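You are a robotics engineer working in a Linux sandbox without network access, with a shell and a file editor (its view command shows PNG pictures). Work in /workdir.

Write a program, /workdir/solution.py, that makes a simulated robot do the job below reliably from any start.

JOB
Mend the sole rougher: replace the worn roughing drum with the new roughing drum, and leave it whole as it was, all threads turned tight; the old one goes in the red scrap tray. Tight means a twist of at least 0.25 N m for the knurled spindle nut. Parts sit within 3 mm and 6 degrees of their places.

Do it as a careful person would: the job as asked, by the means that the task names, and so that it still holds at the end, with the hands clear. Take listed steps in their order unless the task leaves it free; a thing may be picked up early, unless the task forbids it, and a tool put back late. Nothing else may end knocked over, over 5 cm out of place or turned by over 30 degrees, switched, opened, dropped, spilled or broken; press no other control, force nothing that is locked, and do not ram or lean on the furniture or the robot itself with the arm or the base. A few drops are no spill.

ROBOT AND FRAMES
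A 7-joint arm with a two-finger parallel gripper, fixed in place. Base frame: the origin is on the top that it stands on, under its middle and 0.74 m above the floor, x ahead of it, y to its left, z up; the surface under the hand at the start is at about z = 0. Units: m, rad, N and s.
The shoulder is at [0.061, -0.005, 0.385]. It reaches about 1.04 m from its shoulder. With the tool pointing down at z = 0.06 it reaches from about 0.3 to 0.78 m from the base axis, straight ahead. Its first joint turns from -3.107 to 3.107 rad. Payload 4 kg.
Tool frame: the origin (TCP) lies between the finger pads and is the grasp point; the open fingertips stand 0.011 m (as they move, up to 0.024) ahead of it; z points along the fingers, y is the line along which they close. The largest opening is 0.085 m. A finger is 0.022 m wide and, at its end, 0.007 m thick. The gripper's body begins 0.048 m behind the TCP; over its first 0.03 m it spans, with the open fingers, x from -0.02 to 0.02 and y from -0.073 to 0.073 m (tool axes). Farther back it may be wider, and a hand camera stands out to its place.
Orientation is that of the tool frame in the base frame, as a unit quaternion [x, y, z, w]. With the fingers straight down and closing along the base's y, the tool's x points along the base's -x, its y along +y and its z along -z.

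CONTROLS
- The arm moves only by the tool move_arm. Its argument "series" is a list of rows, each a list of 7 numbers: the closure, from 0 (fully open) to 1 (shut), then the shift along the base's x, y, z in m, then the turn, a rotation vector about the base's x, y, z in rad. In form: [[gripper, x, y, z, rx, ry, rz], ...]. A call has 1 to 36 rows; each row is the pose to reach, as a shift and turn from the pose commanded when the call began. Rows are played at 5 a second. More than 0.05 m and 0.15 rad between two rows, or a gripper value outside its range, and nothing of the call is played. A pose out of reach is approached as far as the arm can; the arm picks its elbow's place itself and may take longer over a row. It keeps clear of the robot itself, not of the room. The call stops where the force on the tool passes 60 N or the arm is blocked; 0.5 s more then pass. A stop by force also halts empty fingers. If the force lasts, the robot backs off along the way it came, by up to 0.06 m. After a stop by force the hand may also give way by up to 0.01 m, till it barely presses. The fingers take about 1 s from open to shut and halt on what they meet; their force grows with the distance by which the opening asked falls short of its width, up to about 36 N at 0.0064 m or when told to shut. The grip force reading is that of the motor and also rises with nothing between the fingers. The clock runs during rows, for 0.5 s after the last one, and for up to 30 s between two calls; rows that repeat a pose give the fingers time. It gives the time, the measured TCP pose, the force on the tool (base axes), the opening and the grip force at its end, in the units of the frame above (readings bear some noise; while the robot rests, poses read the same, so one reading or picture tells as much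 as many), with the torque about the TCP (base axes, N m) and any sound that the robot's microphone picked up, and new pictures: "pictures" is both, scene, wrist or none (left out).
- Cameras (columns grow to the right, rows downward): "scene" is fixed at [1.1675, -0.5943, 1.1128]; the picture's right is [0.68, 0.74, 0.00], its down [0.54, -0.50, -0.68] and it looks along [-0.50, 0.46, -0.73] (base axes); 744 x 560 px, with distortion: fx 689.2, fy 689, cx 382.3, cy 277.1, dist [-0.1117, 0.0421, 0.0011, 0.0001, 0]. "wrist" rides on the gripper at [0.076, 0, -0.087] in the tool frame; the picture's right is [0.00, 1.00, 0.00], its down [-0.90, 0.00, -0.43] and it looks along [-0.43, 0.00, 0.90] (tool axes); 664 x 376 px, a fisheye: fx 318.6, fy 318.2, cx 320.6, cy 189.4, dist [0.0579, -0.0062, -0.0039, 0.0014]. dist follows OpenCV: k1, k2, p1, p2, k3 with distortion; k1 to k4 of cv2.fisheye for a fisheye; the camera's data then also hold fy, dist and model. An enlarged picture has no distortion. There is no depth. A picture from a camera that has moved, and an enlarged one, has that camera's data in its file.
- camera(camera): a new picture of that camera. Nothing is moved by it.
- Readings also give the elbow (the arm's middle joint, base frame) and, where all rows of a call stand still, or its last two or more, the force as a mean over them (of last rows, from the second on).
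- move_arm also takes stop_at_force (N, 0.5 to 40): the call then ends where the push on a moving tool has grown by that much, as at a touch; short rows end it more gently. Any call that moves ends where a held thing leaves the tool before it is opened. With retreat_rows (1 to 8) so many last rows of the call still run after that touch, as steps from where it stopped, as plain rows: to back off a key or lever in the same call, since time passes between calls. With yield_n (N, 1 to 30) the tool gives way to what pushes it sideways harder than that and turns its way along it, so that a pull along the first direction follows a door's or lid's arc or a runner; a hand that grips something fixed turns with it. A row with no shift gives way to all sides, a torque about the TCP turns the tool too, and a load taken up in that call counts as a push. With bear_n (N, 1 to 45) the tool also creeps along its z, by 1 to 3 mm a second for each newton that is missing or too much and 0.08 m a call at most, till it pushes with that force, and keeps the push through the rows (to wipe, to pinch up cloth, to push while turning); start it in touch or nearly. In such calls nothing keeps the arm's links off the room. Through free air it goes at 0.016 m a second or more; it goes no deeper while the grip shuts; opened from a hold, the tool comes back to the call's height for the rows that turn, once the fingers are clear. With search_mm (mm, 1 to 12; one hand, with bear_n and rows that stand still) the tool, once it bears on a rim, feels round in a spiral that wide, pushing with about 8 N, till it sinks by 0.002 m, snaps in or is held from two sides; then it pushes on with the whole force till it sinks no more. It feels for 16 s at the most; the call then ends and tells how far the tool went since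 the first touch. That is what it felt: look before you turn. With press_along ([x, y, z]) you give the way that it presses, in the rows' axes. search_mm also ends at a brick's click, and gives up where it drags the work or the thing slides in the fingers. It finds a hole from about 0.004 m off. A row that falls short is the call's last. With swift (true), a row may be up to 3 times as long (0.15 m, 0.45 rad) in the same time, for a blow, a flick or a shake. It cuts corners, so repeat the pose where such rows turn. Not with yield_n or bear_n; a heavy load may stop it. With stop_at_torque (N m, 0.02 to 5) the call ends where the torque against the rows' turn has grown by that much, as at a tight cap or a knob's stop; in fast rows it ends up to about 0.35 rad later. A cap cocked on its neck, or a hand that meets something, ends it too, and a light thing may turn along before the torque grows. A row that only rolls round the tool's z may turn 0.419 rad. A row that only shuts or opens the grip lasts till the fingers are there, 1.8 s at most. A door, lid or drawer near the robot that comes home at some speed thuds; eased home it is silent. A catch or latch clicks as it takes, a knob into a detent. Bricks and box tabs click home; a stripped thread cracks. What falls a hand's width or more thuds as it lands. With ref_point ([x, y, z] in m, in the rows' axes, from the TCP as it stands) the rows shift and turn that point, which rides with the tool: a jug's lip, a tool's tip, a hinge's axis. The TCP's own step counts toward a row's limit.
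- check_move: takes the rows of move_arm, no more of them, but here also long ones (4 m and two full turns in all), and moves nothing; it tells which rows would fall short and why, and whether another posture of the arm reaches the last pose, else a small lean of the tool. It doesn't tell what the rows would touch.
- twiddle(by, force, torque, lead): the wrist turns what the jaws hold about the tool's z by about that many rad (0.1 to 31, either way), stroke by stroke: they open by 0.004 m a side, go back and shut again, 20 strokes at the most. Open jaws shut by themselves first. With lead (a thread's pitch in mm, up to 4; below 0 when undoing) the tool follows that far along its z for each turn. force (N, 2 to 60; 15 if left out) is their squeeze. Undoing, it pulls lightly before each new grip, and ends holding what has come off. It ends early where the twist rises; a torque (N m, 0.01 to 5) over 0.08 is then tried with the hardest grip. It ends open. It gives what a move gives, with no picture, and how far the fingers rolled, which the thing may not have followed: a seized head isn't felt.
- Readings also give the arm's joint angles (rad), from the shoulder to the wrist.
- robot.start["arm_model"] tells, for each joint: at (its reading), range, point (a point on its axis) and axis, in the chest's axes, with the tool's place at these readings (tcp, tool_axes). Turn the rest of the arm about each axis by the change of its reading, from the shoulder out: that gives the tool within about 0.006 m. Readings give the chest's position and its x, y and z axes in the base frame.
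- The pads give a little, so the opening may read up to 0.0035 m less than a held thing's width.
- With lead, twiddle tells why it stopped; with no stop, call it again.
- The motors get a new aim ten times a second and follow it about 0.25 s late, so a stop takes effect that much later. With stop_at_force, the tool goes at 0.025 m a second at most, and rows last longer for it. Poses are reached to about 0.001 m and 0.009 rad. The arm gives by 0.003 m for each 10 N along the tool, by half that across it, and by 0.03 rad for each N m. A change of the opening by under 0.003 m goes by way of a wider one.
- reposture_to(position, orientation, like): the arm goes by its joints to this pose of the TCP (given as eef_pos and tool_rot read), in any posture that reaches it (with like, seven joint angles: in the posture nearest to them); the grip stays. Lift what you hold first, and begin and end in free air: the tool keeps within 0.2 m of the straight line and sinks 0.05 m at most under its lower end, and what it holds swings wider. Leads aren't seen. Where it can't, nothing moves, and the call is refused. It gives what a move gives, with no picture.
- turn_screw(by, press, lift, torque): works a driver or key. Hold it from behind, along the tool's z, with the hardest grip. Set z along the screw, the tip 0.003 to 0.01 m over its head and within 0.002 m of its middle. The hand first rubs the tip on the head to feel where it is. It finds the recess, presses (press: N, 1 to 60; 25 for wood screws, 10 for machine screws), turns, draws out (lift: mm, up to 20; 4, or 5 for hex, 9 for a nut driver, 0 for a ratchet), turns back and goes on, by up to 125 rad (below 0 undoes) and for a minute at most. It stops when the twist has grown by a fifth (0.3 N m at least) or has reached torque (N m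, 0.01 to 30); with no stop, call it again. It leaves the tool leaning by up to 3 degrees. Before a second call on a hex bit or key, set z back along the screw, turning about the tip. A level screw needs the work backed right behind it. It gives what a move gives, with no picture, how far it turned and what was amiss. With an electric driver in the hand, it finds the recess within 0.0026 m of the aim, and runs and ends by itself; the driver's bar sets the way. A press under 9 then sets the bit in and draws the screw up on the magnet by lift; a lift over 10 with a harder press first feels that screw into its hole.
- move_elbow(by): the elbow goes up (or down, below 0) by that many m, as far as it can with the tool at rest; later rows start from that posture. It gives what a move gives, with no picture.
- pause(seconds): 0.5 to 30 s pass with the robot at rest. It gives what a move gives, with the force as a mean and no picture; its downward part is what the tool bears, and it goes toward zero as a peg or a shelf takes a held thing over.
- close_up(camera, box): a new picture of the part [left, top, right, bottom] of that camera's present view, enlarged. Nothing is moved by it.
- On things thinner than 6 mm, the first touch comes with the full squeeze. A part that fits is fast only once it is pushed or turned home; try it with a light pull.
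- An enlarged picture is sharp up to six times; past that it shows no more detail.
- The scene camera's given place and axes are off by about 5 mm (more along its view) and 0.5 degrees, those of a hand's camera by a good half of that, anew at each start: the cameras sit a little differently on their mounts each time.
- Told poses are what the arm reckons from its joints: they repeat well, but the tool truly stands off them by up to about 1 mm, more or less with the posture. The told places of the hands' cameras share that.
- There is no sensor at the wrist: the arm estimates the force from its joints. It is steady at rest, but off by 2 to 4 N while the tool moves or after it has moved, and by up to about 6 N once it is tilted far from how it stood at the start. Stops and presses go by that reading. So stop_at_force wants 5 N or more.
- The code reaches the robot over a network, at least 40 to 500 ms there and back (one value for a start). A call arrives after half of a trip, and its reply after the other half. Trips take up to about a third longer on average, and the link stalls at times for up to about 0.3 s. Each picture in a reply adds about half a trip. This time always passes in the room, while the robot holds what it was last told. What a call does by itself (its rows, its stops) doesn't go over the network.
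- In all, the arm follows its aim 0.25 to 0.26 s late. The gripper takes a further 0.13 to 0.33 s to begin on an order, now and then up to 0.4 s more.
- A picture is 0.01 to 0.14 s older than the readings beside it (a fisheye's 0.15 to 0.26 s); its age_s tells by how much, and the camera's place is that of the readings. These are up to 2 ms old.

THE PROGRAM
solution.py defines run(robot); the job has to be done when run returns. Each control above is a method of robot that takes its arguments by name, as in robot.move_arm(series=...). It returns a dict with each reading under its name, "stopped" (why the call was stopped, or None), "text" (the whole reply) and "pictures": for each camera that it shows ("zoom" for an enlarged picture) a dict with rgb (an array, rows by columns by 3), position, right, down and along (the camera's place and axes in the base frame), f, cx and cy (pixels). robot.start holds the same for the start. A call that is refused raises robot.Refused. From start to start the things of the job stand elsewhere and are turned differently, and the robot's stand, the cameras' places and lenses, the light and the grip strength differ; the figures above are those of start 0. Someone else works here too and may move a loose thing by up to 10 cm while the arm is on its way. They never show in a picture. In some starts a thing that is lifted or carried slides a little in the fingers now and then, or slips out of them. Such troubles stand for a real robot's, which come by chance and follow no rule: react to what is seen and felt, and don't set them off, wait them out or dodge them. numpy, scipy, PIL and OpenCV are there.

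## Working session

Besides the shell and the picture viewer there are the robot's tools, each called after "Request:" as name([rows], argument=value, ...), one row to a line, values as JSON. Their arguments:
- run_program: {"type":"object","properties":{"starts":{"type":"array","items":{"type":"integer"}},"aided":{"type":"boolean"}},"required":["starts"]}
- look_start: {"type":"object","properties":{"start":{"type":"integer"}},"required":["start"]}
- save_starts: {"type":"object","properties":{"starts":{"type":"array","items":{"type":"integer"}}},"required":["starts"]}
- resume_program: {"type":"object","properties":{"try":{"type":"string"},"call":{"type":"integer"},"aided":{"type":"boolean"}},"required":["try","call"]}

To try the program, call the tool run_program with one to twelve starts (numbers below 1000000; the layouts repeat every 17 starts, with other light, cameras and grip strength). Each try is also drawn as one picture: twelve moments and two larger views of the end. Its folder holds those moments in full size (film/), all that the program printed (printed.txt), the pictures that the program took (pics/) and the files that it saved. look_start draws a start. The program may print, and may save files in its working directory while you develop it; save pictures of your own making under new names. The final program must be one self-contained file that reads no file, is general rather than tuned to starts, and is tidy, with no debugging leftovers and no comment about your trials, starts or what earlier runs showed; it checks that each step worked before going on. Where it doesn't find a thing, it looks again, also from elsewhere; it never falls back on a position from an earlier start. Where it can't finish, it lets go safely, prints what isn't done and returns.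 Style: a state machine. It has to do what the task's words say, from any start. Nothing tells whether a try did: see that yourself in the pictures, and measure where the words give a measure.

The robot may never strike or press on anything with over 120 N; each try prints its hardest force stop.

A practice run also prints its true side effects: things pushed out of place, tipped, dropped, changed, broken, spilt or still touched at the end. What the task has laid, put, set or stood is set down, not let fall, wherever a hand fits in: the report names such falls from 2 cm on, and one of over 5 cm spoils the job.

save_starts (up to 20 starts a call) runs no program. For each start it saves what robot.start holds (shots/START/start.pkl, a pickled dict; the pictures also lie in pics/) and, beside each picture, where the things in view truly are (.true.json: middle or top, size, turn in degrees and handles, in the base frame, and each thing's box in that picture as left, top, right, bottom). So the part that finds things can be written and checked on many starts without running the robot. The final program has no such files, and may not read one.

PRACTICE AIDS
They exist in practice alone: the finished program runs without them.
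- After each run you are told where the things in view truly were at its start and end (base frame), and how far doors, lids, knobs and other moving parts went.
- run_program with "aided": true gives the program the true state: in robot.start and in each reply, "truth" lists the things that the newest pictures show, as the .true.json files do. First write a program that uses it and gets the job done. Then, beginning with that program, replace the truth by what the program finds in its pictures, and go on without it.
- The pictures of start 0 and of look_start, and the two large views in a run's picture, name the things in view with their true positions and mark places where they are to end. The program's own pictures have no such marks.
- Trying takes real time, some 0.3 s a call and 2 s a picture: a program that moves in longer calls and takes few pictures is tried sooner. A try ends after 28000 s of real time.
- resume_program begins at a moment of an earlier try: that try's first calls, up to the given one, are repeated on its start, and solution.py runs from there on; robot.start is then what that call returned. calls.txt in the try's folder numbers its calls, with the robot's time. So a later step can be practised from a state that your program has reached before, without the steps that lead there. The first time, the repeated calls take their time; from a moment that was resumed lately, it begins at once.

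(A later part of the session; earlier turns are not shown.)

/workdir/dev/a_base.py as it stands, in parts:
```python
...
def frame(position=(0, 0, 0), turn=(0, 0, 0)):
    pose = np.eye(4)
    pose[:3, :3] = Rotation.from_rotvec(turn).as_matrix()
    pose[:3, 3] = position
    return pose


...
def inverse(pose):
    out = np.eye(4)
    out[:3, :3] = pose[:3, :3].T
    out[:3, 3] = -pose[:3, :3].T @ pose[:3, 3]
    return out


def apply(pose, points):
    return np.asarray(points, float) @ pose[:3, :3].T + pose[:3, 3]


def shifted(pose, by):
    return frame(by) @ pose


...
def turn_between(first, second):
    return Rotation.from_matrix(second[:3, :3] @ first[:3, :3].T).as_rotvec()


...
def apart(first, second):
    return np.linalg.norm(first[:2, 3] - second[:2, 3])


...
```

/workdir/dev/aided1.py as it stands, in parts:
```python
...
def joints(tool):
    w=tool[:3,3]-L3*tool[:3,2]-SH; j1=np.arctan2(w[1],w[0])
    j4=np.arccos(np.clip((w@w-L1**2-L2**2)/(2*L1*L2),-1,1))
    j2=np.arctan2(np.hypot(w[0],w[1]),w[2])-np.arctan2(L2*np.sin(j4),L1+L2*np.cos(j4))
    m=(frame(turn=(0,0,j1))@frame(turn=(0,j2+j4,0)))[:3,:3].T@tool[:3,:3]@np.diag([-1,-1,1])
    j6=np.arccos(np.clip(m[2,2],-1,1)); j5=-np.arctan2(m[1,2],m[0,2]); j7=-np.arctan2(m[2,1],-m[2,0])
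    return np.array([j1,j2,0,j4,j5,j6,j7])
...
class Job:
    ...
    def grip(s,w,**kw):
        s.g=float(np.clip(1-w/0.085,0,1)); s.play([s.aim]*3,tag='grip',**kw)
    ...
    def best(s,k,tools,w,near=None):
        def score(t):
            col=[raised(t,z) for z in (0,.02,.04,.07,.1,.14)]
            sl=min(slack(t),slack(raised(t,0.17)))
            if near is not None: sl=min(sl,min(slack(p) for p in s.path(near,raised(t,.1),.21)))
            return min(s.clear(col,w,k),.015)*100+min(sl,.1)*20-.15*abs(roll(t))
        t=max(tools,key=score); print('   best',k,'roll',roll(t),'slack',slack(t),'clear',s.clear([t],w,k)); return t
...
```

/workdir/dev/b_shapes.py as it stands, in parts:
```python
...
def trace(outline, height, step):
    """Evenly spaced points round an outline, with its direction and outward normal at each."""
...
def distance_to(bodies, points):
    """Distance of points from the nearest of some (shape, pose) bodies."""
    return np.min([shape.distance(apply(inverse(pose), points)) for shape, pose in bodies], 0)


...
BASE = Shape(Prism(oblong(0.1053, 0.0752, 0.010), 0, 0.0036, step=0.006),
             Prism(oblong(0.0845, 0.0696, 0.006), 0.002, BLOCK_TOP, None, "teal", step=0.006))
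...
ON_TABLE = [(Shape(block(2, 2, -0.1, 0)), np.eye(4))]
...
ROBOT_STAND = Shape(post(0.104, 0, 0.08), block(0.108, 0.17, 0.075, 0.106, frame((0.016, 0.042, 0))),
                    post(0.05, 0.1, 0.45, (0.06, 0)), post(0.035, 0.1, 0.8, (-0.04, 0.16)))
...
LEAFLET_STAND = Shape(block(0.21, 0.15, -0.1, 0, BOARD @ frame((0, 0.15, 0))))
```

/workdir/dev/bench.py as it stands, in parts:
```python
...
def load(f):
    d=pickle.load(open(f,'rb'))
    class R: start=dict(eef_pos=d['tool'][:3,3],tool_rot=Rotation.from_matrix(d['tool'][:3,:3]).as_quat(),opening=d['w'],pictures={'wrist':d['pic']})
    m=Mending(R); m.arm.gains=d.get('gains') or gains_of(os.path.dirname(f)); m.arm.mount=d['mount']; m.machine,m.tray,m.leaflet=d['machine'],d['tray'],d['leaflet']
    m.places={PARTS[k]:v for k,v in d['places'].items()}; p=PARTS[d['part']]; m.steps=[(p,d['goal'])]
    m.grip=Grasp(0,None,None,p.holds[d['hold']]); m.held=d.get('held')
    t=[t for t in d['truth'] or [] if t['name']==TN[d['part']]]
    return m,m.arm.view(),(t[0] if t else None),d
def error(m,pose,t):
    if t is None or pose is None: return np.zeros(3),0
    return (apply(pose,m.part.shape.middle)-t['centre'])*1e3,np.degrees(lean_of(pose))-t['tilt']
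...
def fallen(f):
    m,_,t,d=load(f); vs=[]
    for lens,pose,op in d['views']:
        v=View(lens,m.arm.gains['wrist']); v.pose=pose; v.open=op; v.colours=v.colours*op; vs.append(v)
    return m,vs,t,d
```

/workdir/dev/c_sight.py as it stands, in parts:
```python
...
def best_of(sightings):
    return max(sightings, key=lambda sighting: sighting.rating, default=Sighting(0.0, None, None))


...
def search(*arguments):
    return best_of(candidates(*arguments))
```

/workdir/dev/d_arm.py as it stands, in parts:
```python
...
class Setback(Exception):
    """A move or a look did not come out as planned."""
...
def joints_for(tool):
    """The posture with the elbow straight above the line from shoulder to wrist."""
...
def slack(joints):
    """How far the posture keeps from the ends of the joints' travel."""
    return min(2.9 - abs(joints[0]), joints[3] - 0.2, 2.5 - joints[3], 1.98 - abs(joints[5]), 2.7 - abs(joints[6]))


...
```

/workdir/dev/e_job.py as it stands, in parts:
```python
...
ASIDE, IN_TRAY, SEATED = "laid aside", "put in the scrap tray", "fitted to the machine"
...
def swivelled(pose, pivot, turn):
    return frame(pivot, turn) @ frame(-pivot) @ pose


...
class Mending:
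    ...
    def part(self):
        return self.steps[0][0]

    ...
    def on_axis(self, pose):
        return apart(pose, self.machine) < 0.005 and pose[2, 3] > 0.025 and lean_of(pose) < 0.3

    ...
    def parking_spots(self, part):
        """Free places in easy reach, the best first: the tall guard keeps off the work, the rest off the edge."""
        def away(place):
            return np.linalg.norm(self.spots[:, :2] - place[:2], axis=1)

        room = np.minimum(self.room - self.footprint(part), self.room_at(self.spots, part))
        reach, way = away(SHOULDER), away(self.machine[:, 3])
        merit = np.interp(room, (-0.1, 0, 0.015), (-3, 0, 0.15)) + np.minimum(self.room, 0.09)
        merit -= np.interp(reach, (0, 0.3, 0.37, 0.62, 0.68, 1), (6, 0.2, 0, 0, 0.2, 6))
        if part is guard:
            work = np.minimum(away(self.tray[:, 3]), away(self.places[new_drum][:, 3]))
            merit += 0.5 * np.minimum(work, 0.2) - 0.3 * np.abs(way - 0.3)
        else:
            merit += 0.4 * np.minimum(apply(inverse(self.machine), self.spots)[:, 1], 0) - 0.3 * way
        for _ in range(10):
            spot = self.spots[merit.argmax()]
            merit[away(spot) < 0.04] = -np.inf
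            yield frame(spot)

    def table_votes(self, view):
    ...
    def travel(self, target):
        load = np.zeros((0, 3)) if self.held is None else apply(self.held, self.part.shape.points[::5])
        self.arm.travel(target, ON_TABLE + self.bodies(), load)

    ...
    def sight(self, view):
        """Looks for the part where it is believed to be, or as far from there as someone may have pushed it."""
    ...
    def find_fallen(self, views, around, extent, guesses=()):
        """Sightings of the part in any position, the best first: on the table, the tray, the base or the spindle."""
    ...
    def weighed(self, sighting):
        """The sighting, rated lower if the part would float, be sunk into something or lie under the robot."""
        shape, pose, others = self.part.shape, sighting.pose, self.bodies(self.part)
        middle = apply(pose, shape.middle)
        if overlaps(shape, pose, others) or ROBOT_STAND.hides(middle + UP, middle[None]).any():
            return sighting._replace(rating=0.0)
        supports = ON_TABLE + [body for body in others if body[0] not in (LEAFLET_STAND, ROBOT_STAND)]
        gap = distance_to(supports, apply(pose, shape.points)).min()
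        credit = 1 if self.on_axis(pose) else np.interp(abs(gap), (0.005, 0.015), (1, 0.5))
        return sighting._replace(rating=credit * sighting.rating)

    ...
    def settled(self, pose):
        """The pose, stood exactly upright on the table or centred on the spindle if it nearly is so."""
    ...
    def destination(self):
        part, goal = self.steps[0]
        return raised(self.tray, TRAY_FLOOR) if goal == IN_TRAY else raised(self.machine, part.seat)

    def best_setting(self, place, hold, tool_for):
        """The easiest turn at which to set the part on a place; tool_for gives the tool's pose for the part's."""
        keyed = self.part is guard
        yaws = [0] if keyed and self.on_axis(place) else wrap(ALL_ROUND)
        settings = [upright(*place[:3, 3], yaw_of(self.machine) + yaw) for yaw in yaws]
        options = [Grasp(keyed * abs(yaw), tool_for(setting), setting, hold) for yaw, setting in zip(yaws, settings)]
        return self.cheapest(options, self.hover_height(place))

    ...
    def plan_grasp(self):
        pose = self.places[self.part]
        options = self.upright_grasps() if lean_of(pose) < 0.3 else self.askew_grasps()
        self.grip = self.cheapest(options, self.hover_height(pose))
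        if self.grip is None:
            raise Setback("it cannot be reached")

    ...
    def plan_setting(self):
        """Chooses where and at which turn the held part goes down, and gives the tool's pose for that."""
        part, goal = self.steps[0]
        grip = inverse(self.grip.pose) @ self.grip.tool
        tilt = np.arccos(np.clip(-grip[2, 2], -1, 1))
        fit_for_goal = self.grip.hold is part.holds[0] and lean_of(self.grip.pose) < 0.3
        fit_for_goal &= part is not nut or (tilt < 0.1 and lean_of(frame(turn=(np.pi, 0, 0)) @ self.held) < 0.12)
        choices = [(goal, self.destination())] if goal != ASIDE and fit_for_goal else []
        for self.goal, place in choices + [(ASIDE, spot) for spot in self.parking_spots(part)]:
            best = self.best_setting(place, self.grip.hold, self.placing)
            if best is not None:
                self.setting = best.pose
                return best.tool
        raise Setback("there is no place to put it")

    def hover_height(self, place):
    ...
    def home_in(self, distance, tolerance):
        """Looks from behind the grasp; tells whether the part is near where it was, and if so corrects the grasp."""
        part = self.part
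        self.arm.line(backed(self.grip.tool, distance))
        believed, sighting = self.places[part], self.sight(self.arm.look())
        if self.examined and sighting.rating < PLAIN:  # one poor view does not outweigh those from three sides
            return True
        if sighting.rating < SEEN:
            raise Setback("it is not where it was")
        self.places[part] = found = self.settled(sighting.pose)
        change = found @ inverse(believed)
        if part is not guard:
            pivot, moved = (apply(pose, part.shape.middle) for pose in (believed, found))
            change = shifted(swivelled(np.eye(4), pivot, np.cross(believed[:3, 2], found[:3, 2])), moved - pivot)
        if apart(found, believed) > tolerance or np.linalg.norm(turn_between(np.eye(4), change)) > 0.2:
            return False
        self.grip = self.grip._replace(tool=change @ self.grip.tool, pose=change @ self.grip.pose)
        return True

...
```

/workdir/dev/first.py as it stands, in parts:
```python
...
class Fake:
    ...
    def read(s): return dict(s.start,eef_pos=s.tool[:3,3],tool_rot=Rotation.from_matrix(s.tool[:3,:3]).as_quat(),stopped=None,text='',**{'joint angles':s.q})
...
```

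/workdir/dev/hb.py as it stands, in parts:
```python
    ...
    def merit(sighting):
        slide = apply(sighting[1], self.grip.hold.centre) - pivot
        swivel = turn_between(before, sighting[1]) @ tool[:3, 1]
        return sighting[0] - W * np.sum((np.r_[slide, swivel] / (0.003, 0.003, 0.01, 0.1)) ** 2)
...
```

```bash
cd /workdir && sed -n 468,560p runs/039_start434/trace.txt | cut -c1-200; ls runs/039_start434/*.pkl | tr '\n' ' '
```

```text
  FALLEN hunt worn drum 0.62 err=[-0.4  1.2  1.9] lean=90.3/90
STATE choose worn drum put in the scrap tray
STATE approach worn drum put in the scrap tray
  346 move_arm[11] t=1127.3 p=[0.5117, -0.2555, 0.1311] F=[-2.1, -2.0, -5.1] w=0.069 g=0.0 q=[-0.75, 0.86, 0.21, 1.89, -1.38, 0.84, -0.51] 
  347 move_arm[1] t=1128.3 p=[0.5115, -0.2553, 0.1308] F=[-1.7, -2.1, -5.3] w=0.069 g=0.1 q=[-0.75, 0.86, 0.21, 1.89, -1.38, 0.84, -0.51] 
  348 move_arm[2 wrist] t=1129.5 p=[0.5115, -0.2553, 0.1308] F=[-1.6, -2.0, -4.9] w=0.069 g=0.0 q=[-0.75, 0.86, 0.21, 1.89, -1.38, 0.84, -0.51] 
  SIGHT approach worn drum 0.77 err=[-0.1  2.1  1. ] lean=90.0/90
  349 move_arm[3] t=1131.2 p=[0.5564, -0.2312, 0.0683] F=[-0.9, -1.3, -4.9] w=0.069 g=0.0 q=[-0.67, 1.01, 0.16, 1.82, -1.56, 0.76, -0.42] 
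  350 move_arm[2 wrist] t=1132.4 p=[0.5562, -0.231, 0.0681] F=[0.0, -1.4, -5.0] w=0.069 g=0.0 q=[-0.67, 1.01, 0.16, 1.82, -1.56, 0.76, -0.42] 
  SIGHT approach worn drum 0.71 err=[0.2 2.1 0.9] lean=90.1/90
  351 move_arm[3] t=1134.0 p=[0.512, -0.2534, 0.131] F=[-0.4, -3.4, -5.1] w=0.069 g=0.1 q=[-0.73, 0.86, 0.23, 1.9, -1.39, 0.84, -0.51] 
  352 move_arm[3] t=1135.7 p=[0.5094, -0.2836, 0.111] F=[0.6, -4.2, -3.3] w=0.069 g=0.2 q=[-0.89, 1.08, 0.22, 1.59, -1.22, 1.19, -0.76] 
  353 move_arm[1] t=1136.7 p=[0.5093, -0.2837, 0.1107] F=[0.0, -4.2, -2.9] w=0.069 g=0.1 q=[-0.89, 1.08, 0.22, 1.59, -1.22, 1.19, -0.76] 
  354 move_arm[2 wrist] t=1137.9 p=[0.5093, -0.2836, 0.1107] F=[0.1, -4.2, -3.0] w=0.069 g=0.0 q=[-0.89, 1.08, 0.22, 1.59, -1.22, 1.19, -0.76] 
  SIGHT approach worn drum 0.82 err=[-0.3  2.1  1.2] lean=90.4/90
  355 move_arm[1] t=1139.2 p=[0.509, -0.2844, 0.1107] F=[0.6, -3.8, -3.8] w=0.069 g=0.1 q=[-0.9, 1.09, 0.22, 1.58, -1.22, 1.2, -0.76] 
  356 move_arm[10] t=1142.3 p=[0.5088, -0.2848, 0.11] F=[-0.9, -3.2, -2.9] w=0.069 g=0.2 q=[-0.99, 1.08, 0.06, 1.57, -1.12, 1.1, 0.32] 
  357 move_arm[9] t=1144.9 p=[0.5078, -0.2848, 0.1099] F=[-1.1, -3.1, -5.2] w=0.069 g=0.0 q=[-1.1, 1.09, -0.1, 1.57, -1.0, 1.0, 1.26] 
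  358 move_arm[9] t=1147.5 p=[0.5079, -0.2848, 0.1098] F=[-0.6, -4.3, -4.7] w=0.069 g=0.1 q=[-1.21, 1.11, -0.29, 1.58, -0.85, 0.88, 2.17] 
  359 move_arm[1] t=1148.5 p=[0.5078, -0.2843, 0.1095] F=[-0.9, -4.0, -4.3] w=0.069 g=0.1 q=[-1.2, 1.12, -0.29, 1.57, -0.84, 0.89, 2.17] 
  360 move_arm[2 wrist] t=1149.7 p=[0.5078, -0.2844, 0.1096] F=[-0.9, -4.3, -4.2] w=0.069 g=0.1 q=[-1.2, 1.12, -0.29, 1.57, -0.84, 0.89, 2.17] 
  SIGHT approach worn drum 0.80 err=[0.9 2.7 0.5] lean=90.3/90
  361 move_arm[1] t=1151.0 p=[0.5078, -0.2844, 0.1096] F=[-1.0, -4.1, -4.1] w=0.069 g=0.1 q=[-1.2, 1.12, -0.29, 1.57, -0.84, 0.89, 2.17] 
  362 move_arm[10] t=1154.1 p=[0.441, -0.1478, 0.0709] F=[2.8, -1.0, -0.1] w=0.069 g=0.1 q=[-0.36, 1.02, 0.18, 1.52, -0.31, 1.08, 1.19] 
  363 move_arm[10] t=1157.0 p=[0.5966, -0.1328, 0.1312] F=[-0.6, 0.9, -0.5] w=0.069 g=0.0 q=[0.49, 1.11, 0.74, 1.45, 0.0, 0.84, 0.36] 
  364 move_elbow[0] t=1159.0 p=[0.5958, -0.1331, 0.1309] F=[-1.0, 1.1, -1.2] w=0.069 g=0.1 q=[0.3, 1.02, 0.37, 1.45, 0.44, 0.89, 0.03] ['out of reach, approached as far as the arm can: row 1']
  365 move_arm[1] t=1160.0 p=[0.5956, -0.133, 0.1307] F=[-0.8, 0.8, -1.0] w=0.069 g=0.1 q=[0.3, 1.02, 0.37, 1.45, 0.44, 0.89, 0.03] 
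  366 move_arm[2 wrist] t=1161.3 p=[0.5956, -0.133, 0.1307] F=[-1.1, 1.0, -1.2] w=0.069 g=0.0 q=[0.3, 1.02, 0.37, 1.45, 0.44, 0.89, 0.03] 
  SIGHT approach worn drum 0.77 err=[-0.4 -0.1  0.7] lean=90.2/90
  367 move_arm[1] t=1162.5 p=[0.5956, -0.1329, 0.1306] F=[-1.1, 1.0, -1.8] w=0.069 g=0.0 q=[0.31, 1.01, 0.37, 1.46, 0.45, 0.88, 0.04] 
  368 move_arm[10] t=1165.6 p=[0.4719, -0.1229, 0.0874] F=[0.4, -3.2, -1.5] w=0.069 g=0.0 q=[-0.11, 0.93, 0.22, 1.59, -0.12, 0.94, -0.17] 
  369 move_arm[10] t=1168.4 p=[0.4885, -0.1301, 0.0942] F=[0.3, -2.1, -3.8] w=0.069 g=0.1 q=[-0.51, 0.9, 0.11, 1.73, -0.7, 0.86, -0.4] 
  370 move_arm[9] t=1171.0 p=[0.5126, -0.2584, 0.1304] F=[-1.2, -3.7, -5.3] w=0.069 g=0.1 q=[-0.85, 0.86, 0.07, 1.86, -1.28, 0.75, -0.58] 
  371 move_arm[1] t=1172.0 p=[0.5124, -0.2577, 0.1302] F=[-1.0, -3.4, -5.4] w=0.069 g=0.1 q=[-0.85, 0.86, 0.07, 1.86, -1.28, 0.75, -0.58] 
  372 move_arm[2 wrist] t=1173.2 p=[0.5124, -0.2577, 0.1301] F=[-1.0, -3.5, -5.2] w=0.069 g=0.1 q=[-0.85, 0.86, 0.07, 1.86, -1.28, 0.75, -0.58] 
  SIGHT approach worn drum 0.79 err=[-0.1  2.   1. ] lean=90.3/90
  373 move_arm[1] t=1174.5 p=[0.5124, -0.2577, 0.1301] F=[-1.0, -3.4, -5.4] w=0.069 g=0.0 q=[-0.85, 0.86, 0.07, 1.86, -1.28, 0.75, -0.58] 
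SETBACK State.APPROACH Setback('it does not keep still')
STATE hunt worn drum put in the scrap tray
  374 move_arm[3] t=1176.3 p=[0.5124, -0.2577, 0.1302] F=[-1.1, -3.0, -5.1] w=0.0811 g=0.1 q=[-0.85, 0.86, 0.07, 1.86, -1.28, 0.75, -0.58] 
  375 move_arm[4] t=1177.9 p=[0.5121, -0.2576, 0.2009] F=[-0.8, -3.5, -5.1] w=0.0811 g=0.1 q=[-0.81, 0.71, 0.13, 1.85, -1.14, 0.84, -0.78] 
  376 move_arm[12] t=1181.2 p=[0.6023, -0.2065, 0.3797] F=[1.4, -1.1, -1.4] w=0.085 g=0.1 q=[-0.23, 0.69, 0.31, 0.96, -0.2, 1.52, -1.08] 
  377 move_arm[2 wrist] t=1182.4 p=[0.6024, -0.2062, 0.3798] F=[2.1, -1.1, -0.8] w=0.085 g=0.0 q=[-0.23, 0.69, 0.31, 0.96, -0.2, 1.52, -1.08] 
  378 move_arm[11] t=1185.7 p=[0.6024, -0.207, 0.3799] F=[1.1, 0.0, -4.4] w=0.085 g=0.1 q=[-0.35, 0.69, 0.04, 0.95, -0.02, 1.51, 0.08] 
  379 move_arm[10] t=1188.5 p=[0.6026, -0.2068, 0.3802] F=[1.1, -1.3, -1.3] w=0.085 g=0.1 q=[-0.46, 0.7, -0.2, 0.95, 0.13, 1.51, 1.13] 
  380 move_arm[2 both] t=1189.8 p=[0.6024, -0.2069, 0.3806] F=[1.1, -1.4, -1.3] w=0.085 g=0.2 q=[-0.45, 0.7, -0.2, 0.95, 0.13, 1.51, 1.12] 
  FALLEN hunt worn drum 0.59 err=[-0.3  1.1  6.1] lean=90.0/90
  381 move_arm[7] t=1195.5 p=[0.5862, -0.2164, 0.1532] F=[0.6, -0.3, -1.0] w=0.085 g=0.0 q=[-0.49, 0.88, -0.19, 1.36, 0.19, 0.91, 1.17] 
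  382 move_arm[2 wrist] t=1196.7 p=[0.5863, -0.2164, 0.1531] F=[0.0, -0.6, -0.9] w=0.085 g=0.1 q=[-0.49, 0.88, -0.19, 1.36, 0.19, 0.92, 1.17] 
  383 move_arm[12] t=1200.1 p=[0.5865, -0.2169, 0.1531] F=[0.1, -1.3, -0.7] w=0.085 g=0.1 q=[-0.32, 0.87, 0.14, 1.37, -0.14, 0.91, 0.1] 
  384 move_arm[2 wrist] t=1201.3 p=[0.5867, -0.2173, 0.1531] F=[0.1, -1.2, -0.4] w=0.085 g=0.0 q=[-0.32, 0.87, 0.14, 1.37, -0.14, 0.91, 0.1] 
  385 move_arm[12] t=1204.7 p=[0.5868, -0.2161, 0.1529] F=[-1.4, -1.6, -2.7] w=0.085 g=0.1 q=[-0.14, 0.9, 0.47, 1.38, -0.44, 0.96, -0.98] 
  386 move_arm[2 wrist] t=1206.0 p=[0.5873, -0.2169, 0.1526] F=[-2.3, -2.6, -2.2] w=0.085 g=0.1 q=[-0.15, 0.9, 0.46, 1.38, -0.44, 0.96, -0.98] 
  FALLEN hunt worn drum 0.62 err=[-0.4  1.1  1.6] lean=89.8/90
STATE choose worn drum put in the scrap tray
STATE approach worn drum put in the scrap tray
  387 move_arm[11] t=1212.8 p=[0.5125, -0.2575, 0.1313] F=[0.3, -1.8, -4.0] w=0.069 g=0.0 q=[-0.82, 0.86, 0.11, 1.85, -1.28, 0.78, -0.59] 
  388 move_arm[1] t=1213.8 p=[0.5124, -0.2576, 0.131] F=[-0.3, -1.0, -3.6] w=0.069 g=0.0 q=[-0.82, 0.86, 0.11, 1.85, -1.28, 0.78, -0.59] 
  389 move_arm[2 wrist] t=1215.0 p=[0.5124, -0.2576, 0.1311] F=[0.1, -1.4, -3.5] w=0.069 g=0.1 q=[-0.82, 0.86, 0.11, 1.85, -1.28, 0.78, -0.59] 
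  SIGHT approach worn drum 0.78 err=[-0.2  1.9  1.2] lean=90.2/90
  390 move_arm[1] t=1216.2 p=[0.5124, -0.2576, 0.1311] F=[0.1, -1.6, -3.4] w=0.069 g=0.0 q=[-0.82, 0.86, 0.11, 1.85, -1.28, 0.78, -0.59] 
  391 move_arm[3] t=1218.0 p=[0.5096, -0.2861, 0.111] F=[-0.6, -5.3, -4.3] w=0.069 g=0.0 q=[-0.96, 1.08, 0.11, 1.57, -1.14, 1.14, -0.82] 
  392 move_arm[1] t=1219.0 p=[0.51, -0.2857, 0.1112] F=[-0.9, -4.7, -4.4] w=0.069 g=0.0 q=[-0.96, 1.08, 0.11, 1.57, -1.14, 1.14, -0.82] 
  393 move_arm[2 wrist] t=1220.2 p=[0.51, -0.2857, 0.1112] F=[-0.8, -4.7, -4.4] w=0.069 g=0.0 q=[-0.96, 1.08, 0.11, 1.57, -1.14, 1.14, -0.82] 
  SIGHT approach worn drum 0.82 err=[-0.5  2.3  0.9] lean=90.3/90
  394 move_arm[1] t=1221.4 p=[0.5101, -0.2859, 0.11] F=[-0.9, -4.8, -4.2] w=0.069 g=0.1 q=[-0.96, 1.09, 0.12, 1.56, -1.14, 1.14, -0.83] 
  395 move_arm[10] t=1224.5 p=[0.5061, -0.2854, 0.1057] F=[-1.9, -4.6, -4.2] w=0.069 g=0.0 q=[-1.09, 1.11, -0.07, 1.56, -1.03, 1.04, 0.26] 
  396 move_arm[9] t=1227.2 p=[0.5043, -0.2871, 0.1018] F=[-1.5, -3.2, -5.9] w=0.069 g=0.0 q=[-1.23, 1.16, -0.28, 1.55, -0.88, 0.94, 1.21] 
  397 move_arm[9] t=1229.9 p=[0.5009, -0.2878, 0.099] F=[0.0, -4.0, -5.4] w=0.069 g=0.2 q=[-1.39, 1.25, -0.51, 1.54, -0.66, 0.83, 2.1] 
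  398 move_elbow[0] t=1231.6 p=[0.5012, -0.2875, 0.0989] F=[-0.9, -3.8, -6.1] w=0.069 g=0.0 q=[-1.23, 1.18, -0.24, 1.55, -0.94, 0.98, 2.28] ['out of reach, approached as far as the arm can: row 1']
  399 move_arm[1] t=1232.7 p=[0.501, -0.287, 0.0986] F=[-0.9, -4.2, -4.8] w=0.069 g=0.1 q=[-1.22, 1.18, -0.22, 1.55, -0.96, 0.99, 2.3] 
  400 move_arm[2 wrist] t=1233.9 p=[0.5011, -0.2872, 0.0988] F=[-1.1, -4.6, -5.3] w=0.069 g=0.1 q=[-1.22, 1.18, -0.22, 1.55, -0.96, 0.99, 2.3] 
  SIGHT approach worn drum 0.82 err=[0.7 2.4 0.8] lean=90.5/90
  401 move_arm[1] t=1235.1 p=[0.5004, -0.2883, 0.0988] F=[-0.7, -4.4, -4.9] w=0.069 g=0.1 q=[-1.22, 1.18, -0.22, 1.55, -0.96, 0.99, 2.3] 
  402 move_arm[11] t=1238.4 p=[0.4321, -0.1456, 0.0929] F=[0.1, -5.2, -1.0] w=0.069 g=0.0 q=[-0.32, 1.0, 0.26, 1.51, -0.34, 1.18, 1.23] 
  403 move_arm[10] t=1241.2 p=[0.5964, -0.1349, 0.1327] F=[-2.4, -0.4, -2.0] w=0.069 g=0.1 q=[0.48, 1.11, 0.76, 1.44, -0.03, 0.86, 0.42] 
  404 move_elbow[0] t=1243.7 p=[0.5972, -0.1352, 0.1323] F=[0.8, -0.3, -1.2] w=0.069 g=0.0 q=[0.18, 1.0, 0.17, 1.43, 0.61, 0.96, -0.05] ['out of reach, approached as far as the arm can: row 1']
  405 move_arm[1] t=1244.7 p=[0.597, -0.1351, 0.1319] F=[1.1, -0.1, -1.1] w=0.069 g=0.0 q=[0.18, 1.0, 0.17, 1.43, 0.61, 0.96, -0.05] 
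  406 move_arm[2 wrist] t=1245.9 p=[0.597, -0.1351, 0.132] F=[1.2, 0.0, -1.1] w=0.069 g=0.1 q=[0.18, 1.0, 0.17, 1.43, 0.61, 0.96, -0.05] 
  SIGHT approach worn drum 0.77 err=[-0.6 -0.3  0.8] lean=90.4/90
  407 move_arm[1] t=1247.2 p=[0.597, -0.1351, 0.132] F=[1.4, -0.1, -1.3] w=0.069 g=0.0 q=[0.18, 1.0, 0.17, 1.43, 0.61, 0.96, -0.05] 
  408 move_arm[10] t=1250.2 p=[0.4602, -0.1269, 0.0825] F=[0.3, -4.1, 0.3] w=0.069 g=0.1 q=[-0.26, 0.95, 0.04, 1.57, 0.02, 0.97, -0.24] 
  409 move_arm[10] t=1253.0 p=[0.4757, -0.13, 0.0877] F=[0.8, -1.9, -1.4] w=0.069 g=0.0 q=[-0.7, 0.96, -0.09, 1.7, -0.56, 0.85, -0.46] 
  410 move_arm[9] t=1255.7 p=[0.5045, -0.2661, 0.1217] F=[-1.7, -3.7, -5.1] w=0.069 g=0.1 q=[-1.1, 0.95, -0.19, 1.82, -1.16, 0.7, -0.57] 
  411 move_arm[1] t=1256.7 p=[0.5051, -0.2646, 0.1214] F=[-2.2, -3.3, -4.9] w=0.069 g=0.0 q=[-1.1, 0.95, -0.19, 1.83, -1.16, 0.69, -0.57] 
  412 move_arm[2 wrist] t=1257.9 p=[0.5051, -0.2647, 0.1214] F=[-2.1, -3.3, -5.1] w=0.069 g=0.0 q=[-1.1, 0.95, -0.19, 1.83, -1.16, 0.69, -0.57] 
  SIGHT approach worn drum 0.80 err=[-0.2  2.1  0.9] lean=89.9/90
  413 move_arm[3] t=1259.7 p=[0.5545, -0.2336, 0.0645] F=[0.1, -2.3, -3.9] w=0.069 g=0.1 q=[-1.02, 1.1, -0.27, 1.78, -1.31, 0.55, -0.46] 
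  414 move_arm[2 wrist] t=1260.9 p=[0.5539, -0.234, 0.0644] F=[-0.4, -2.3, -4.2] w=0.069 g=0.0 q=[-1.02, 1.1, -0.27, 1.78, -1.32, 0.55, -0.45] 
  SIGHT approach worn drum 0.82 err=[0.1 2.1 1. ] lean=89.6/90
STATE grasp worn drum put in the scrap tray
  grip cost 1.79 [-0.78, 1.14, 0.0, 1.73, -1.56, 0.74, -0.36]
  415 move_arm[1] t=1262.9 p=[0.5608, -0.2324, 0.0578] F=[-0.2, -2.7, -4.5] w=0.069 g=0.1 q=[-1.02, 1.12, -0.28, 1.77, -1.34, 0.53, -0.42] 
runs/039_start434/fallen_051.pkl runs/039_start434/fallen_058.pkl runs/039_start434/fallen_065.pkl runs/039_start434/fallen_072.pkl runs/039_start434/fallen_077.pkl runs/039_start434/fallen_084.pkl runs/039_start434/fallen_091.pkl runs/039_start434/fallen_098.pkl runs/039_start434/fallen_103.pkl runs/039_start434/fallen_109.pkl runs/039_start434/fallen_116.pkl runs/039_start434/fallen_121.pkl runs/039_start434/fallen_127.pkl runs/039_start434/fallen_134.pkl runs/039_start434/fallen_141.pkl runs/039_start434/fallen_146.pkl runs/039_start434/fallen_153.pkl runs/039_start434/fallen_160.pkl runs/039_start434/fallen_167.pkl runs/039_start434/fallen_172.pkl runs/039_start434/fallen_178.pkl runs/039_start434/fallen_183.pkl runs/039_start434/fallen_189.pkl runs/039_start434/fallen_224.pkl runs/039_start434/fallen_230.pkl runs/039_start434/fallen_270.pkl runs/039_start434/fallen_276.pkl runs/039_start434/fallen_310.pkl runs/039_start434/fallen_319.pkl runs/039_start434/fallen_326.pkl runs/039_start434/fallen_333.pkl runs/039_start434/fallen_338.pkl runs/039_start434/fallen_345.pkl runs/039_start434/fallen_380.pkl runs/039_start434/fallen_386.pkl runs/039_start434/fallen_448.pkl runs/039_start434/fallen_455.pkl runs/039_start434/fallen_520.pkl runs/039_start434/fallen_527.pkl runs/039_start434/fallen_582.pkl runs/039_start434/fallen_588.pkl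 runs/039_start434/held_026.pkl runs/039_start434/held_205.pkl runs/039_start434/held_238.pkl runs/039_start434/held_251.pkl runs/039_start434/held_290.pkl runs/039_start434/held_424.pkl runs/039_start434/held_474.pkl runs/039_start434/held_477.pkl runs/039_start434/held_479.pkl runs/039_start434/held_496.pkl runs/039_start434/held_539.pkl runs/039_start434/held_556.pkl runs/039_start434/held_573.pkl runs/039_start434/held_595.pkl runs/039_start434/held_612.pkl runs/039_start434/held_636.pkl runs/039_start434/sight_031.pkl runs/039_start434/sight_194.pkl runs/039_start434/sight_196.pkl runs/039_start434/sight_210.pkl runs/039_start434/sight_243.pkl runs/039_start434/sight_256.pkl runs/039_start434/sight_279.pkl runs/039_start434/sight_281.pkl runs/039_start434/sight_295.pkl runs/039_start434/sight_348.pkl runs/039_start434/sight_350.pkl runs/039_start434/sight_354.pkl runs/039_start434/sight_360.pkl runs/039_start434/sight_366.pkl runs/039_start434/sight_372.pkl runs/039_start434/sight_389.pkl runs/039_start434/sight_393.pkl runs/039_start434/sight_400.pkl runs/039_start434/sight_406.pkl runs/039_start434/sight_412.pkl runs/039_start434/sight_414.pkl runs/039_start434/sight_429.pkl runs/039_start434/sight_434.pkl runs/039_start434/sight_436.pkl runs/039_start434/sight_461.pkl runs/039_start434/sight_463.pkl runs/039_start434/sight_484.pkl runs/039_start434/sight_488.pkl runs/039_start434/sight_490.pkl runs/039_start434/sight_502.pkl runs/039_start434/sight_505.pkl runs/039_start434/sight_507.pkl runs/039_start434/sight_530.pkl runs/039_start434/sight_532.pkl runs/039_start434/sight_544.pkl runs/039_start434/sight_547.pkl runs/039_start434/sight_549.pkl runs/039_start434/sight_561.pkl runs/039_start434/sight_564.pkl runs/039_start434/sight_566.pkl runs/039_start434/sight_600.pkl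 runs/039_start434/sight_603.pkl runs/039_start434/sight_605.pkl runs/039_start434/sight_621.pkl runs/039_start434/sight_627.pkl runs/039_start434/sight_629.pkl runs/039_start434/sight_642.pkl 
```

```bash
cd /workdir && cat > /tmp/q.py <<'E'
import re,glob,numpy as np,collections
out=[]
for f in sorted(glob.glob('runs/03[0-9]_start*/trace.txt')+glob.glob('runs/028_start*/trace.txt')):
    st='';best=(0,)
    for l in open(f):
        if l.startswith('STATE'): st=l[6:].strip()
        m=re.search(r'q=\[([^\]]*)\]',l)
        if m:
            q=eval(m.group(1))
            if q[1]+q[3]>best[0]: best=(round(q[1]+q[3],2),q,st,l.split()[0])
            if 'leant' in l: print('LEANT',f,st,q)
    out.append((best,f))
for b,f in sorted(out)[-30:]: print(f[5:17],b)
E
python3 /tmp/q.py
```

```text
LEANT runs/028_start218/trace.txt carry worn drum put in the scrap tray (0.64, 1.3, 1.11, 1.56, -1.02, 0.55, -0.41)
LEANT runs/028_start218/trace.txt lift worn drum put in the scrap tray (0.66, 1.21, 1.18, 1.56, -0.94, 0.63, -0.43)
LEANT runs/028_start218/trace.txt carry worn drum put in the scrap tray (0.67, 1.21, 1.23, 1.54, -0.89, 0.69, -0.49)
LEANT runs/028_start218/trace.txt carry worn drum put in the scrap tray (0.67, 1.21, 1.23, 1.53, -0.89, 0.7, -0.5)
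LEANT runs/028_start218/trace.txt carry worn drum put in the scrap tray (0.67, 1.21, 1.23, 1.53, -0.89, 0.7, -0.5)
LEANT runs/028_start218/trace.txt carry worn drum put in the scrap tray (0.11, 0.99, 1.16, 0.62, -0.92, 1.83, -0.89)
LEANT runs/028_start218/trace.txt carry worn drum put in the scrap tray (0.65, 1.27, 1.22, 1.59, -1.19, 0.66, -0.05)
LEANT runs/028_start218/trace.txt lift worn drum put in the scrap tray (0.67, 1.2, 1.29, 1.58, -1.09, 0.74, -0.09)
LEANT runs/028_start218/trace.txt carry worn drum put in the scrap tray (0.67, 1.21, 1.32, 1.56, -1.08, 0.77, -0.21)
LEANT runs/028_start218/trace.txt carry worn drum put in the scrap tray (0.66, 0.94, 1.57, 1.23, -0.78, 1.22, -0.33)
LEANT runs/039_start432/trace.txt carry brass brush fitted to the machine (0.93, 1.65, 0.68, 2.47, -0.76, -0.35, -1.48)
033_start225 (2.98, (-1.69, 0.86, -0.41, 2.12, -0.96, 0.24, 1.43), 'hunt spacer fitted to the machine', '145')
033_start221 (2.98, (0.13, 0.94, -0.27, 2.04, 0.87, 0.28, -0.88), 'grasp spacer fitted to the machine', '140')
035_start411 (2.99, (1.24, 0.92, 0.29, 2.07, 0.98, 0.64, 0.51), 'approach brass brush laid aside', '516')
028_start210 (3.0, (-0.16, 0.9, 0.03, 2.1, -0.19, 0.14, 0.11), 'grasp clamp flange fitted to the machine', '158')
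035_start427 (3.01, (-0.91, 0.77, -1.06, 2.24, 1.03, 0.77, 2.88), 'unscrew spindle nut laid aside', '37')
033_start228 (3.03, (0.94, 0.77, 1.07, 2.26, -1.06, 0.77, -0.2), 'hunt worn drum put in the scrap tray', '257')
035_start426 (3.08, (-0.78, 0.82, -1.13, 2.26, 1.13, 0.83, 2.88), 'unscrew spindle nut laid aside', '34')
033_start222 (3.09, (-0.77, 0.83, -1.13, 2.26, 1.13, 0.84, 2.87), 'unscrew spindle nut laid aside', '35')
028_start211 (3.09, (-0.68, 0.86, 0.02, 2.23, -0.22, 0.06, 0.1), 'grasp brass brush fitted to the machine', '133')
033_start223 (3.11, (-0.93, 0.86, -1.17, 2.25, 1.15, 0.89, 2.92), 'unscrew spindle nut laid aside', '35')
039_start437 (3.11, (-0.25, 0.81, -1.15, 2.3, 1.14, 0.83, 2.83), 'unscrew spindle nut laid aside', '33')
028_start205 (3.12, (-0.8, 0.86, -1.18, 2.26, 1.16, 0.87, 2.84), 'unscrew spindle nut laid aside', '28')
035_start420 (3.13, (-0.26, 0.83, -1.16, 2.3, 1.16, 0.85, 2.81), 'unscrew spindle nut laid aside', '34')
038_start411 (3.13, (0.98, 1.19, 0.16, 1.94, 1.29, 0.72, 0.23), 'grasp brass brush laid aside', '24')
035_start430 (3.14, (-1.24, 0.85, -0.0, 2.29, -0.26, 0.0, 0.18), 'lower brass brush laid aside', '71')
033_start226 (3.15, (-1.24, 0.86, -0.0, 2.29, -0.19, -0.01, 0.12), 'lower brass brush laid aside', '71')
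028_start214 (3.15, (-0.28, 0.85, -1.2, 2.3, 1.17, 0.87, 2.81), 'unscrew spindle nut laid aside', '29')
033_start224 (3.15, (0.54, 0.86, 0.0, 2.29, -0.36, 0.01, 0.35), 'lower brass brush laid aside', '72')
028_start212 (3.17, (-0.81, 0.86, 0.0, 2.31, -0.24, -0.02, 0.21), 'grasp brass brush fitted to the machine', '136')
039_start433 (3.18, (-0.8, 0.86, -0.04, 2.32, -0.7, -0.04, 0.71), 'grasp brass brush fitted to the machine', '294')
028_start216 (3.18, (-0.28, 0.88, -1.23, 2.3, 1.19, 0.92, 2.78), 'unscrew spindle nut laid aside', '30')
035_start428 (3.18, (0.55, 0.86, -0.01, 2.32, -0.17, -0.03, 0.15), 'grasp brass brush fitted to the machine', '149')
039_start435 (3.19, (-0.29, 0.89, -1.23, 2.3, 1.18, 0.91, 2.78), 'unscrew spindle nut laid aside', '35')
033_start216 (3.19, (-0.28, 0.89, -1.24, 2.3, 1.19, 0.93, 2.77), 'unscrew spindle nut laid aside', '33')
035_start424 (3.2, (-0.91, 0.86, -0.02, 2.34, -0.29, -0.05, 0.33), 'grasp brass brush fitted to the machine', '154')
033_start229 (3.2, (-0.82, 0.86, -0.01, 2.34, -0.12, -0.04, 0.14), 'lower brass brush laid aside', '73')
028_start213 (3.24, (-0.98, 0.86, -0.04, 2.38, -0.28, -0.1, 0.16), 'grasp brass brush fitted to the machine', '132')
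039_start421 (3.39, (-0.05, 1.01, 0.88, 2.38, 1.12, -0.35, -2.58), 'approach brass brush laid aside', '98')
039_start434 (3.7, (-1.63, 1.51, -0.1, 2.19, 1.31, -1.11, 0.63), 'release spindle nut laid aside', '208')
039_start432 (4.12, (0.93, 1.65, 0.68, 2.47, -0.76, -0.35, -1.48), 'carry brass brush fitted to the machine', '287')
```

```bash
cd /workdir && OMP_NUM_THREADS=1 python3 dev/plan.py $(seq 0 16) > /tmp/plan_before.txt 2>&1; head -5 dev/data.py | cut -c1-200
python3 - <<'E'
import re
p='/workdir/dev/d_arm.py'; s=open(p).read()
s=s.replace('''    """How far the posture keeps from the ends of the joints' travel."""
    return min(2.9 - abs(joints[0]), joints[3] - 0.2, 2.5 - joints[3], 1.98 - abs(joints[5]), 2.7 - abs(joints[6]))
''','''    """How far the posture keeps from the ends of the joints' travel, and from a forearm folded back under the elbow."""
    return min(2.9 - abs(joints[0]), joints[3] - 0.2, 2.5 - joints[3], 1.98 - abs(joints[5]), 2.7 - abs(joints[6]),
               3.6 - joints[1] - joints[3])
''')
open(p,'w').write(s)
p='/workdir/dev/e_job.py'; s=open(p).read()
s=s.replace('''        """Free places in easy reach, the best first: the tall guard keeps off the work, the rest off the edge."""''',
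'''        """Free places in easy reach, with their costs: the tall guard keeps off the work, the rest off the edge."""''')
s=s.replace('''            spot = self.spots[merit.argmax()]
            merit[away(spot) < 0.04] = -np.inf
            yield frame(spot)
''','''            spot = self.spots[merit.argmax()]
            yield frame(spot), -3 * merit.max()
            merit[away(spot) < 0.04] = -np.inf
''')
s=s.replace('''        choices = [(goal, self.destination())] if goal != ASIDE and fit_for_goal else []
        for self.goal, place in choices + [(ASIDE, spot) for spot in self.parking_spots(part)]:
            best = self.best_setting(place, self.grip.hold, self.placing)
            if best is not None:
                self.setting = best.pose
                return best.tool
        raise Setback("there is no place to put it")
''','''        choices, options = [(goal, self.destination(), 0)] if goal != ASIDE and fit_for_goal else [], []
        for self.goal, place, cost in choices + [(ASIDE, *spot) for spot in self.parking_spots(part)]:
            best = self.best_setting(place, self.grip.hold, self.placing)
            if best is not None:
                options.append(best._replace(cost=best.cost + cost))
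                if self.goal != ASIDE or best.cost < 2:
                    break
        if not options:
            raise Setback("there is no place to put it")
        _, tool, self.setting, _ = min(options, key=lambda option: option.cost)
        return tool
''')
s=s.replace('''        change = found @ inverse(believed)
        if part is not guard:
            pivot, moved = (apply(pose, part.shape.middle) for pose in (believed, found))
            change = shifted(swivelled(np.eye(4), pivot, np.cross(believed[:3, 2], found[:3, 2])), moved - pivot)
        if apart(found, believed) > tolerance or np.linalg.norm(turn_between(np.eye(4), change)) > 0.2:
''','''        pivot, moved = (apply(pose, part.shape.middle) for pose in (believed, found))
        swing = np.cross(believed[:3, 2], found[:3, 2]) * np.sign(believed[:3, 2] @ found[:3, 2])
        swing = turn_between(believed, found) if part is guard else swing
        change = shifted(swivelled(np.eye(4), pivot, swing), moved - pivot)
        if np.linalg.norm((moved - pivot)[:2]) > tolerance or np.linalg.norm(swing) > 0.2:
''')
s=s.replace('''        supports = ON_TABLE + [body for body in others if body[0] not in (LEAFLET_STAND, ROBOT_STAND)]
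        gap = distance_to(supports, apply(pose, shape.points)).min()
        credit = 1 if self.on_axis(pose) else np.interp(abs(gap), (0.005, 0.015), (1, 0.5))
''','''        points = apply(pose, shape.points)
        supports = ON_TABLE + [body for body in others if body[0] not in (LEAFLET_STAND, ROBOT_STAND)]
        gap = max(distance_to(supports, points).min(), -distance_to(ON_TABLE + [(BASE, self.machine)], points).min())
        credit = 1 if self.on_axis(pose) else np.interp(gap, (0.005, 0.015), (1, 0.5))
''')
open(p,'w').write(s)
E
OMP_NUM_THREADS=1 python3 dev/plan.py $(seq 0 16) > /tmp/plan_after.txt 2>&1; diff <(sed 's/[0-9.]*s$//' /tmp/plan_before.txt) <(sed 's/[0-9.]*s$//' /tmp/plan_after.txt) | head -50; grep -c "BAD\|FAIL" /tmp/plan_after.txt
```

```text
import json,glob,os,pickle,time
src=''.join(open(f'/workdir/dev/{n}.py').read() for n in ('a_base','b_shapes','c_sight','d_arm','e_job'))
exec(compile(src,'core','exec'))
np.set_printoptions(precision=2,suppress=True,linewidth=200)
NAMES={'guard':'spindle guard','nut':'knurled spindle nut','flange':'clamp flange','brush':'brass brush','spacer':'spindle spacer','worn':'worn roughing drum','new':'new roughing drum'}
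0
```

```bash
cd /workdir && sed -n 404,433p runs/039_start432/trace.txt | cut -c1-120; ls runs/039_start432/fallen*; grep -n "FALLEN\|STATE hunt\|SETBACK" runs/039_start437/trace.txt | tail -22 | cut -c1-150; ls runs/039_start437/fallen* | tail -8
cat > /tmp/t1.py <<'E'
exec(open('/workdir/dev/bench.py').read())
m,v,t,d=load('/workdir/runs/039_start434/sight_350.pkl')
b=m.places[m.part]; s=m.sight(v); f=m.settled(s.pose); print(b[:3,2],f[:3,2],apart(b,f),apply(b,m.part.shape.middle)-apply(f,m.part.shape.middle))
m,vs,t,d=fallen('/workdir/runs/039_start437/fallen_360.pkl'); s=best_of(m.find_fallen(vs,*d['args'])); print(s.rating,error(m,s.pose,t))
m.places[m.part]=m.settled(s.pose)
try:
    m.plan_grasp(); print(m.grip.cost,joints_for(m.grip.tool))
except Setback as e: print(e)
E
OMP_NUM_THREADS=1 python3 /tmp/t1.py
```

```text
STATE carry brass brush fitted to the machine
  260 move_arm[7] t=712.7 p=[0.3822, -0.1546, 0.1432] F=[0.9, -1.5, -1.4] w=0.036 g=38.3 q=[-0.39, 0.57, 0.09, 2.14, -0.
  261 move_arm[3] t=714.5 p=[0.382, -0.1547, 0.1431] F=[0.6, -1.0, -1.7] w=0.04 g=0.0 q=[-0.39, 0.57, 0.09, 2.14, -0.11,
SETBACK State.CARRY Dropped('let fall')
STATE hunt brass brush fitted to the machine
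  262 move_arm[3] t=716.3 p=[0.382, -0.1547, 0.143] F=[0.8, -0.8, -2.1] w=0.0518 g=0.0 q=[-0.39, 0.57, 0.09, 2.14, -0.11
  263 move_arm[4] t=717.8 p=[0.3824, -0.1549, 0.2131] F=[-0.7, -1.2, -1.6] w=0.0518 g=0.0 q=[-0.36, 0.4, 0.12, 2.08, -0.
  264 move_arm[10] t=720.6 p=[0.3819, -0.1547, 0.3801] F=[-0.2, -0.9, -1.7] w=0.0853 g=0.1 q=[-0.13, 0.14, 0.38, 1.8, -0
  265 move_arm[2 wrist] t=721.7 p=[0.3819, -0.1547, 0.3805] F=[0.1, -2.0, -1.3] w=0.0853 g=0.1 q=[-0.13, 0.15, 0.38, 1.7
  266 move_arm[11] t=724.8 p=[0.3819, -0.1544, 0.3799] F=[0.3, -1.6, -1.2] w=0.0853 g=0.2 q=[-0.24, 0.15, 0.24, 1.79, -0
  267 move_arm[10] t=727.5 p=[0.3824, -0.1548, 0.3804] F=[0.6, -1.4, -1.0] w=0.0853 g=0.1 q=[-0.34, 0.15, 0.13, 1.78, -0
  268 move_arm[2 both] t=728.6 p=[0.3824, -0.1547, 0.3803] F=[-0.7, -1.4, -0.7] w=0.0853 g=0.0 q=[-0.34, 0.15, 0.13, 1.7
  FALLEN hunt brass brush 0.81 err=[-0.1 -1.2 -1.3] lean=171.2/174
  269 move_arm[8] t=733.8 p=[0.4259, -0.1743, 0.14] F=[0.9, -1.9, 0.7] w=0.0853 g=0.0 q=[-0.41, 0.63, 0.05, 2.0, -0.07, 
  270 move_arm[2 wrist] t=735.0 p=[0.4258, -0.174, 0.1407] F=[1.0, -2.4, 0.4] w=0.0853 g=0.0 q=[-0.41, 0.63, 0.05, 2.0, 
  271 move_arm[12] t=738.3 p=[0.4255, -0.1736, 0.1404] F=[0.0, 0.2, -1.0] w=0.0853 g=0.0 q=[-0.15, 0.66, 0.42, 2.0, -0.4
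  272 move_arm[2 wrist] t=739.4 p=[0.4257, -0.174, 0.1406] F=[-0.1, 0.2, -0.1] w=0.0853 g=0.0 q=[-0.16, 0.66, 0.42, 2.0,
  273 move_arm[12] t=742.7 p=[0.4257, -0.1747, 0.141] F=[-1.7, -1.5, 0.3] w=0.0853 g=0.0 q=[0.07, 0.74, 0.77, 2.01, -0.8
  274 move_elbow[0] t=744.5 p=[0.4259, -0.1747, 0.1411] F=[-0.8, -1.6, -0.5] w=0.0853 g=0.0 q=[-0.18, 0.65, 0.38, 2.0, -
  275 move_arm[2 wrist] t=745.7 p=[0.4257, -0.1746, 0.1409] F=[-0.9, -2.4, 0.5] w=0.0853 g=0.0 q=[-0.18, 0.65, 0.38, 2.0
  FALLEN hunt brass brush 0.70 err=[-0.2 -0.7 -0.7] lean=172.2/174
STATE choose brass brush fitted to the machine
STATE approach brass brush fitted to the machine
  276 move_arm[9] t=749.7 p=[0.4013, -0.2608, 0.1064] F=[-2.6, -1.8, -1.1] w=0.0853 g=0.1 q=[-0.98, 1.09, 0.1, 1.44, -0.
  277 move_arm[1] t=750.7 p=[0.4009, -0.2605, 0.1067] F=[-1.8, -1.2, -0.9] w=0.0853 g=0.1 q=[-0.98, 1.09, 0.1, 1.44, -0.
  278 move_arm[2 wrist] t=751.9 p=[0.4008, -0.2605, 0.1067] F=[-1.9, -1.4, -0.7] w=0.0853 g=0.1 q=[-0.98, 1.09, 0.1, 1.4
  SIGHT approach brass brush 0.68 err=[-1.4 -3.   0.7] lean=173.7/174
  279 move_arm[3] t=753.4 p=[0.4151, -0.2082, 0.0518] F=[-1.4, -1.5, 0.3] w=0.0853 g=0.0 q=[-0.95, 1.18, 0.05, 1.54, -0.
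  280 move_arm[2 wrist] t=754.5 p=[0.4151, -0.2083, 0.0518] F=[-3.1, -1.9, -0.5] w=0.0853 g=0.0 q=[-0.95, 1.18, 0.05, 1.
  SIGHT approach brass brush 0.64 err=[-1.4 -4.4  0.4] lean=173.9/174
runs/039_start432/fallen_067.pkl
runs/039_start432/fallen_073.pkl
runs/039_start432/fallen_099.pkl
runs/039_start432/fallen_106.pkl
runs/039_start432/fallen_140.pkl
runs/039_start432/fallen_146.pkl
runs/039_start432/fallen_185.pkl
runs/039_start432/fallen_191.pkl
runs/039_start432/fallen_226.pkl
runs/039_start432/fallen_233.pkl
runs/039_start432/fallen_268.pkl
runs/039_start432/fallen_275.pkl
runs/039_start432/fallen_310.pkl
runs/039_start432/fallen_316.pkl
runs/039_start432/fallen_351.pkl
runs/039_start432/fallen_358.pkl
runs/039_start432/fallen_394.pkl
runs/039_start432/fallen_400.pkl
413:  FALLEN hunt new drum 0.34 err=[177.5  92.8  -4.6] lean=88.8/34
421:  FALLEN hunt new drum 0.34 err=[181.6  93.3  11.6] lean=88.9/34
429:  FALLEN hunt new drum 0.32 err=[ 90.2 108.2  -8.2] lean=89.6/34
435:  FALLEN hunt new drum 0.48 err=[85.2 31.2 21.1] lean=60.1/34
442:  FALLEN hunt new drum 0.33 err=[85.3 36.5 19. ] lean=56.4/34
450:  FALLEN hunt new drum 0.35 err=[170.7  24.   12.7] lean=85.6/34
458:  FALLEN hunt new drum 0.32 err=[177.   81.9  -5.3] lean=91.9/34
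464:  FALLEN hunt new drum 0.72 err=[180.7  88.5   2.4] lean=59.9/34
471:  FALLEN hunt new drum 0.30 err=[94.8 29.6 -3.9] lean=89.3/34
480:  FALLEN hunt new drum 0.32 err=[86.8 38.  19.5] lean=54.3/34
488:  FALLEN hunt new drum 0.34 err=[169.8  41.4  -2.7] lean=89.7/34
494:  FALLEN hunt new drum 0.66 err=[96.6 28.  10.7] lean=62.1/34
501:  FALLEN hunt new drum 0.37 err=[ 2.2  1.7 -2.2] lean=34.0/34
509:  FALLEN hunt new drum 0.26 err=[108.1  26.2  -7.6] lean=90.1/34
517:  FALLEN hunt new drum 0.34 err=[176.2  78.3  -3.9] lean=90.4/34
524:  FALLEN hunt new drum 0.57 err=[-12.8  20.7  17.2] lean=22.0/34
533:  FALLEN hunt new drum 0.38 err=[ 2.2  1.6 -2. ] lean=34.3/34
541:  FALLEN hunt new drum 0.28 err=[114.4 114.5  -8.4] lean=92.0/34
549:  FALLEN hunt new drum 0.30 err=[160.5 107.   -3.7] lean=89.9/34
557:  FALLEN hunt new drum 0.59 err=[-26.6  29.7  34.6] lean=52.5/34
566:  FALLEN hunt new drum 0.33 err=[-7.  11.3  0.3] lean=21.3/34
574:  FALLEN hunt new drum 0.09 err=[-13.2  31.4  25.4] lean=20.7/34
runs/039_start437/fallen_374.pkl
runs/039_start437/fallen_380.pkl
runs/039_start437/fallen_388.pkl
runs/039_start437/fallen_395.pkl
runs/039_start437/fallen_402.pkl
runs/039_start437/fallen_409.pkl
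runs/039_start437/fallen_417.pkl
runs/039_start437/fallen_424.pkl
[0.86 0.51 0.  ] [-0.86 -0.51  0.  ] 0.03605090250417356 [-0. -0.  0.]
0.7376677374012508 (array([ 2.18,  1.64, -2.2 ]), np.float64(-0.011604566775766045))
2.3057527949133343 [0.46 0.94 0.   2.07 1.12 0.44 0.03]
```

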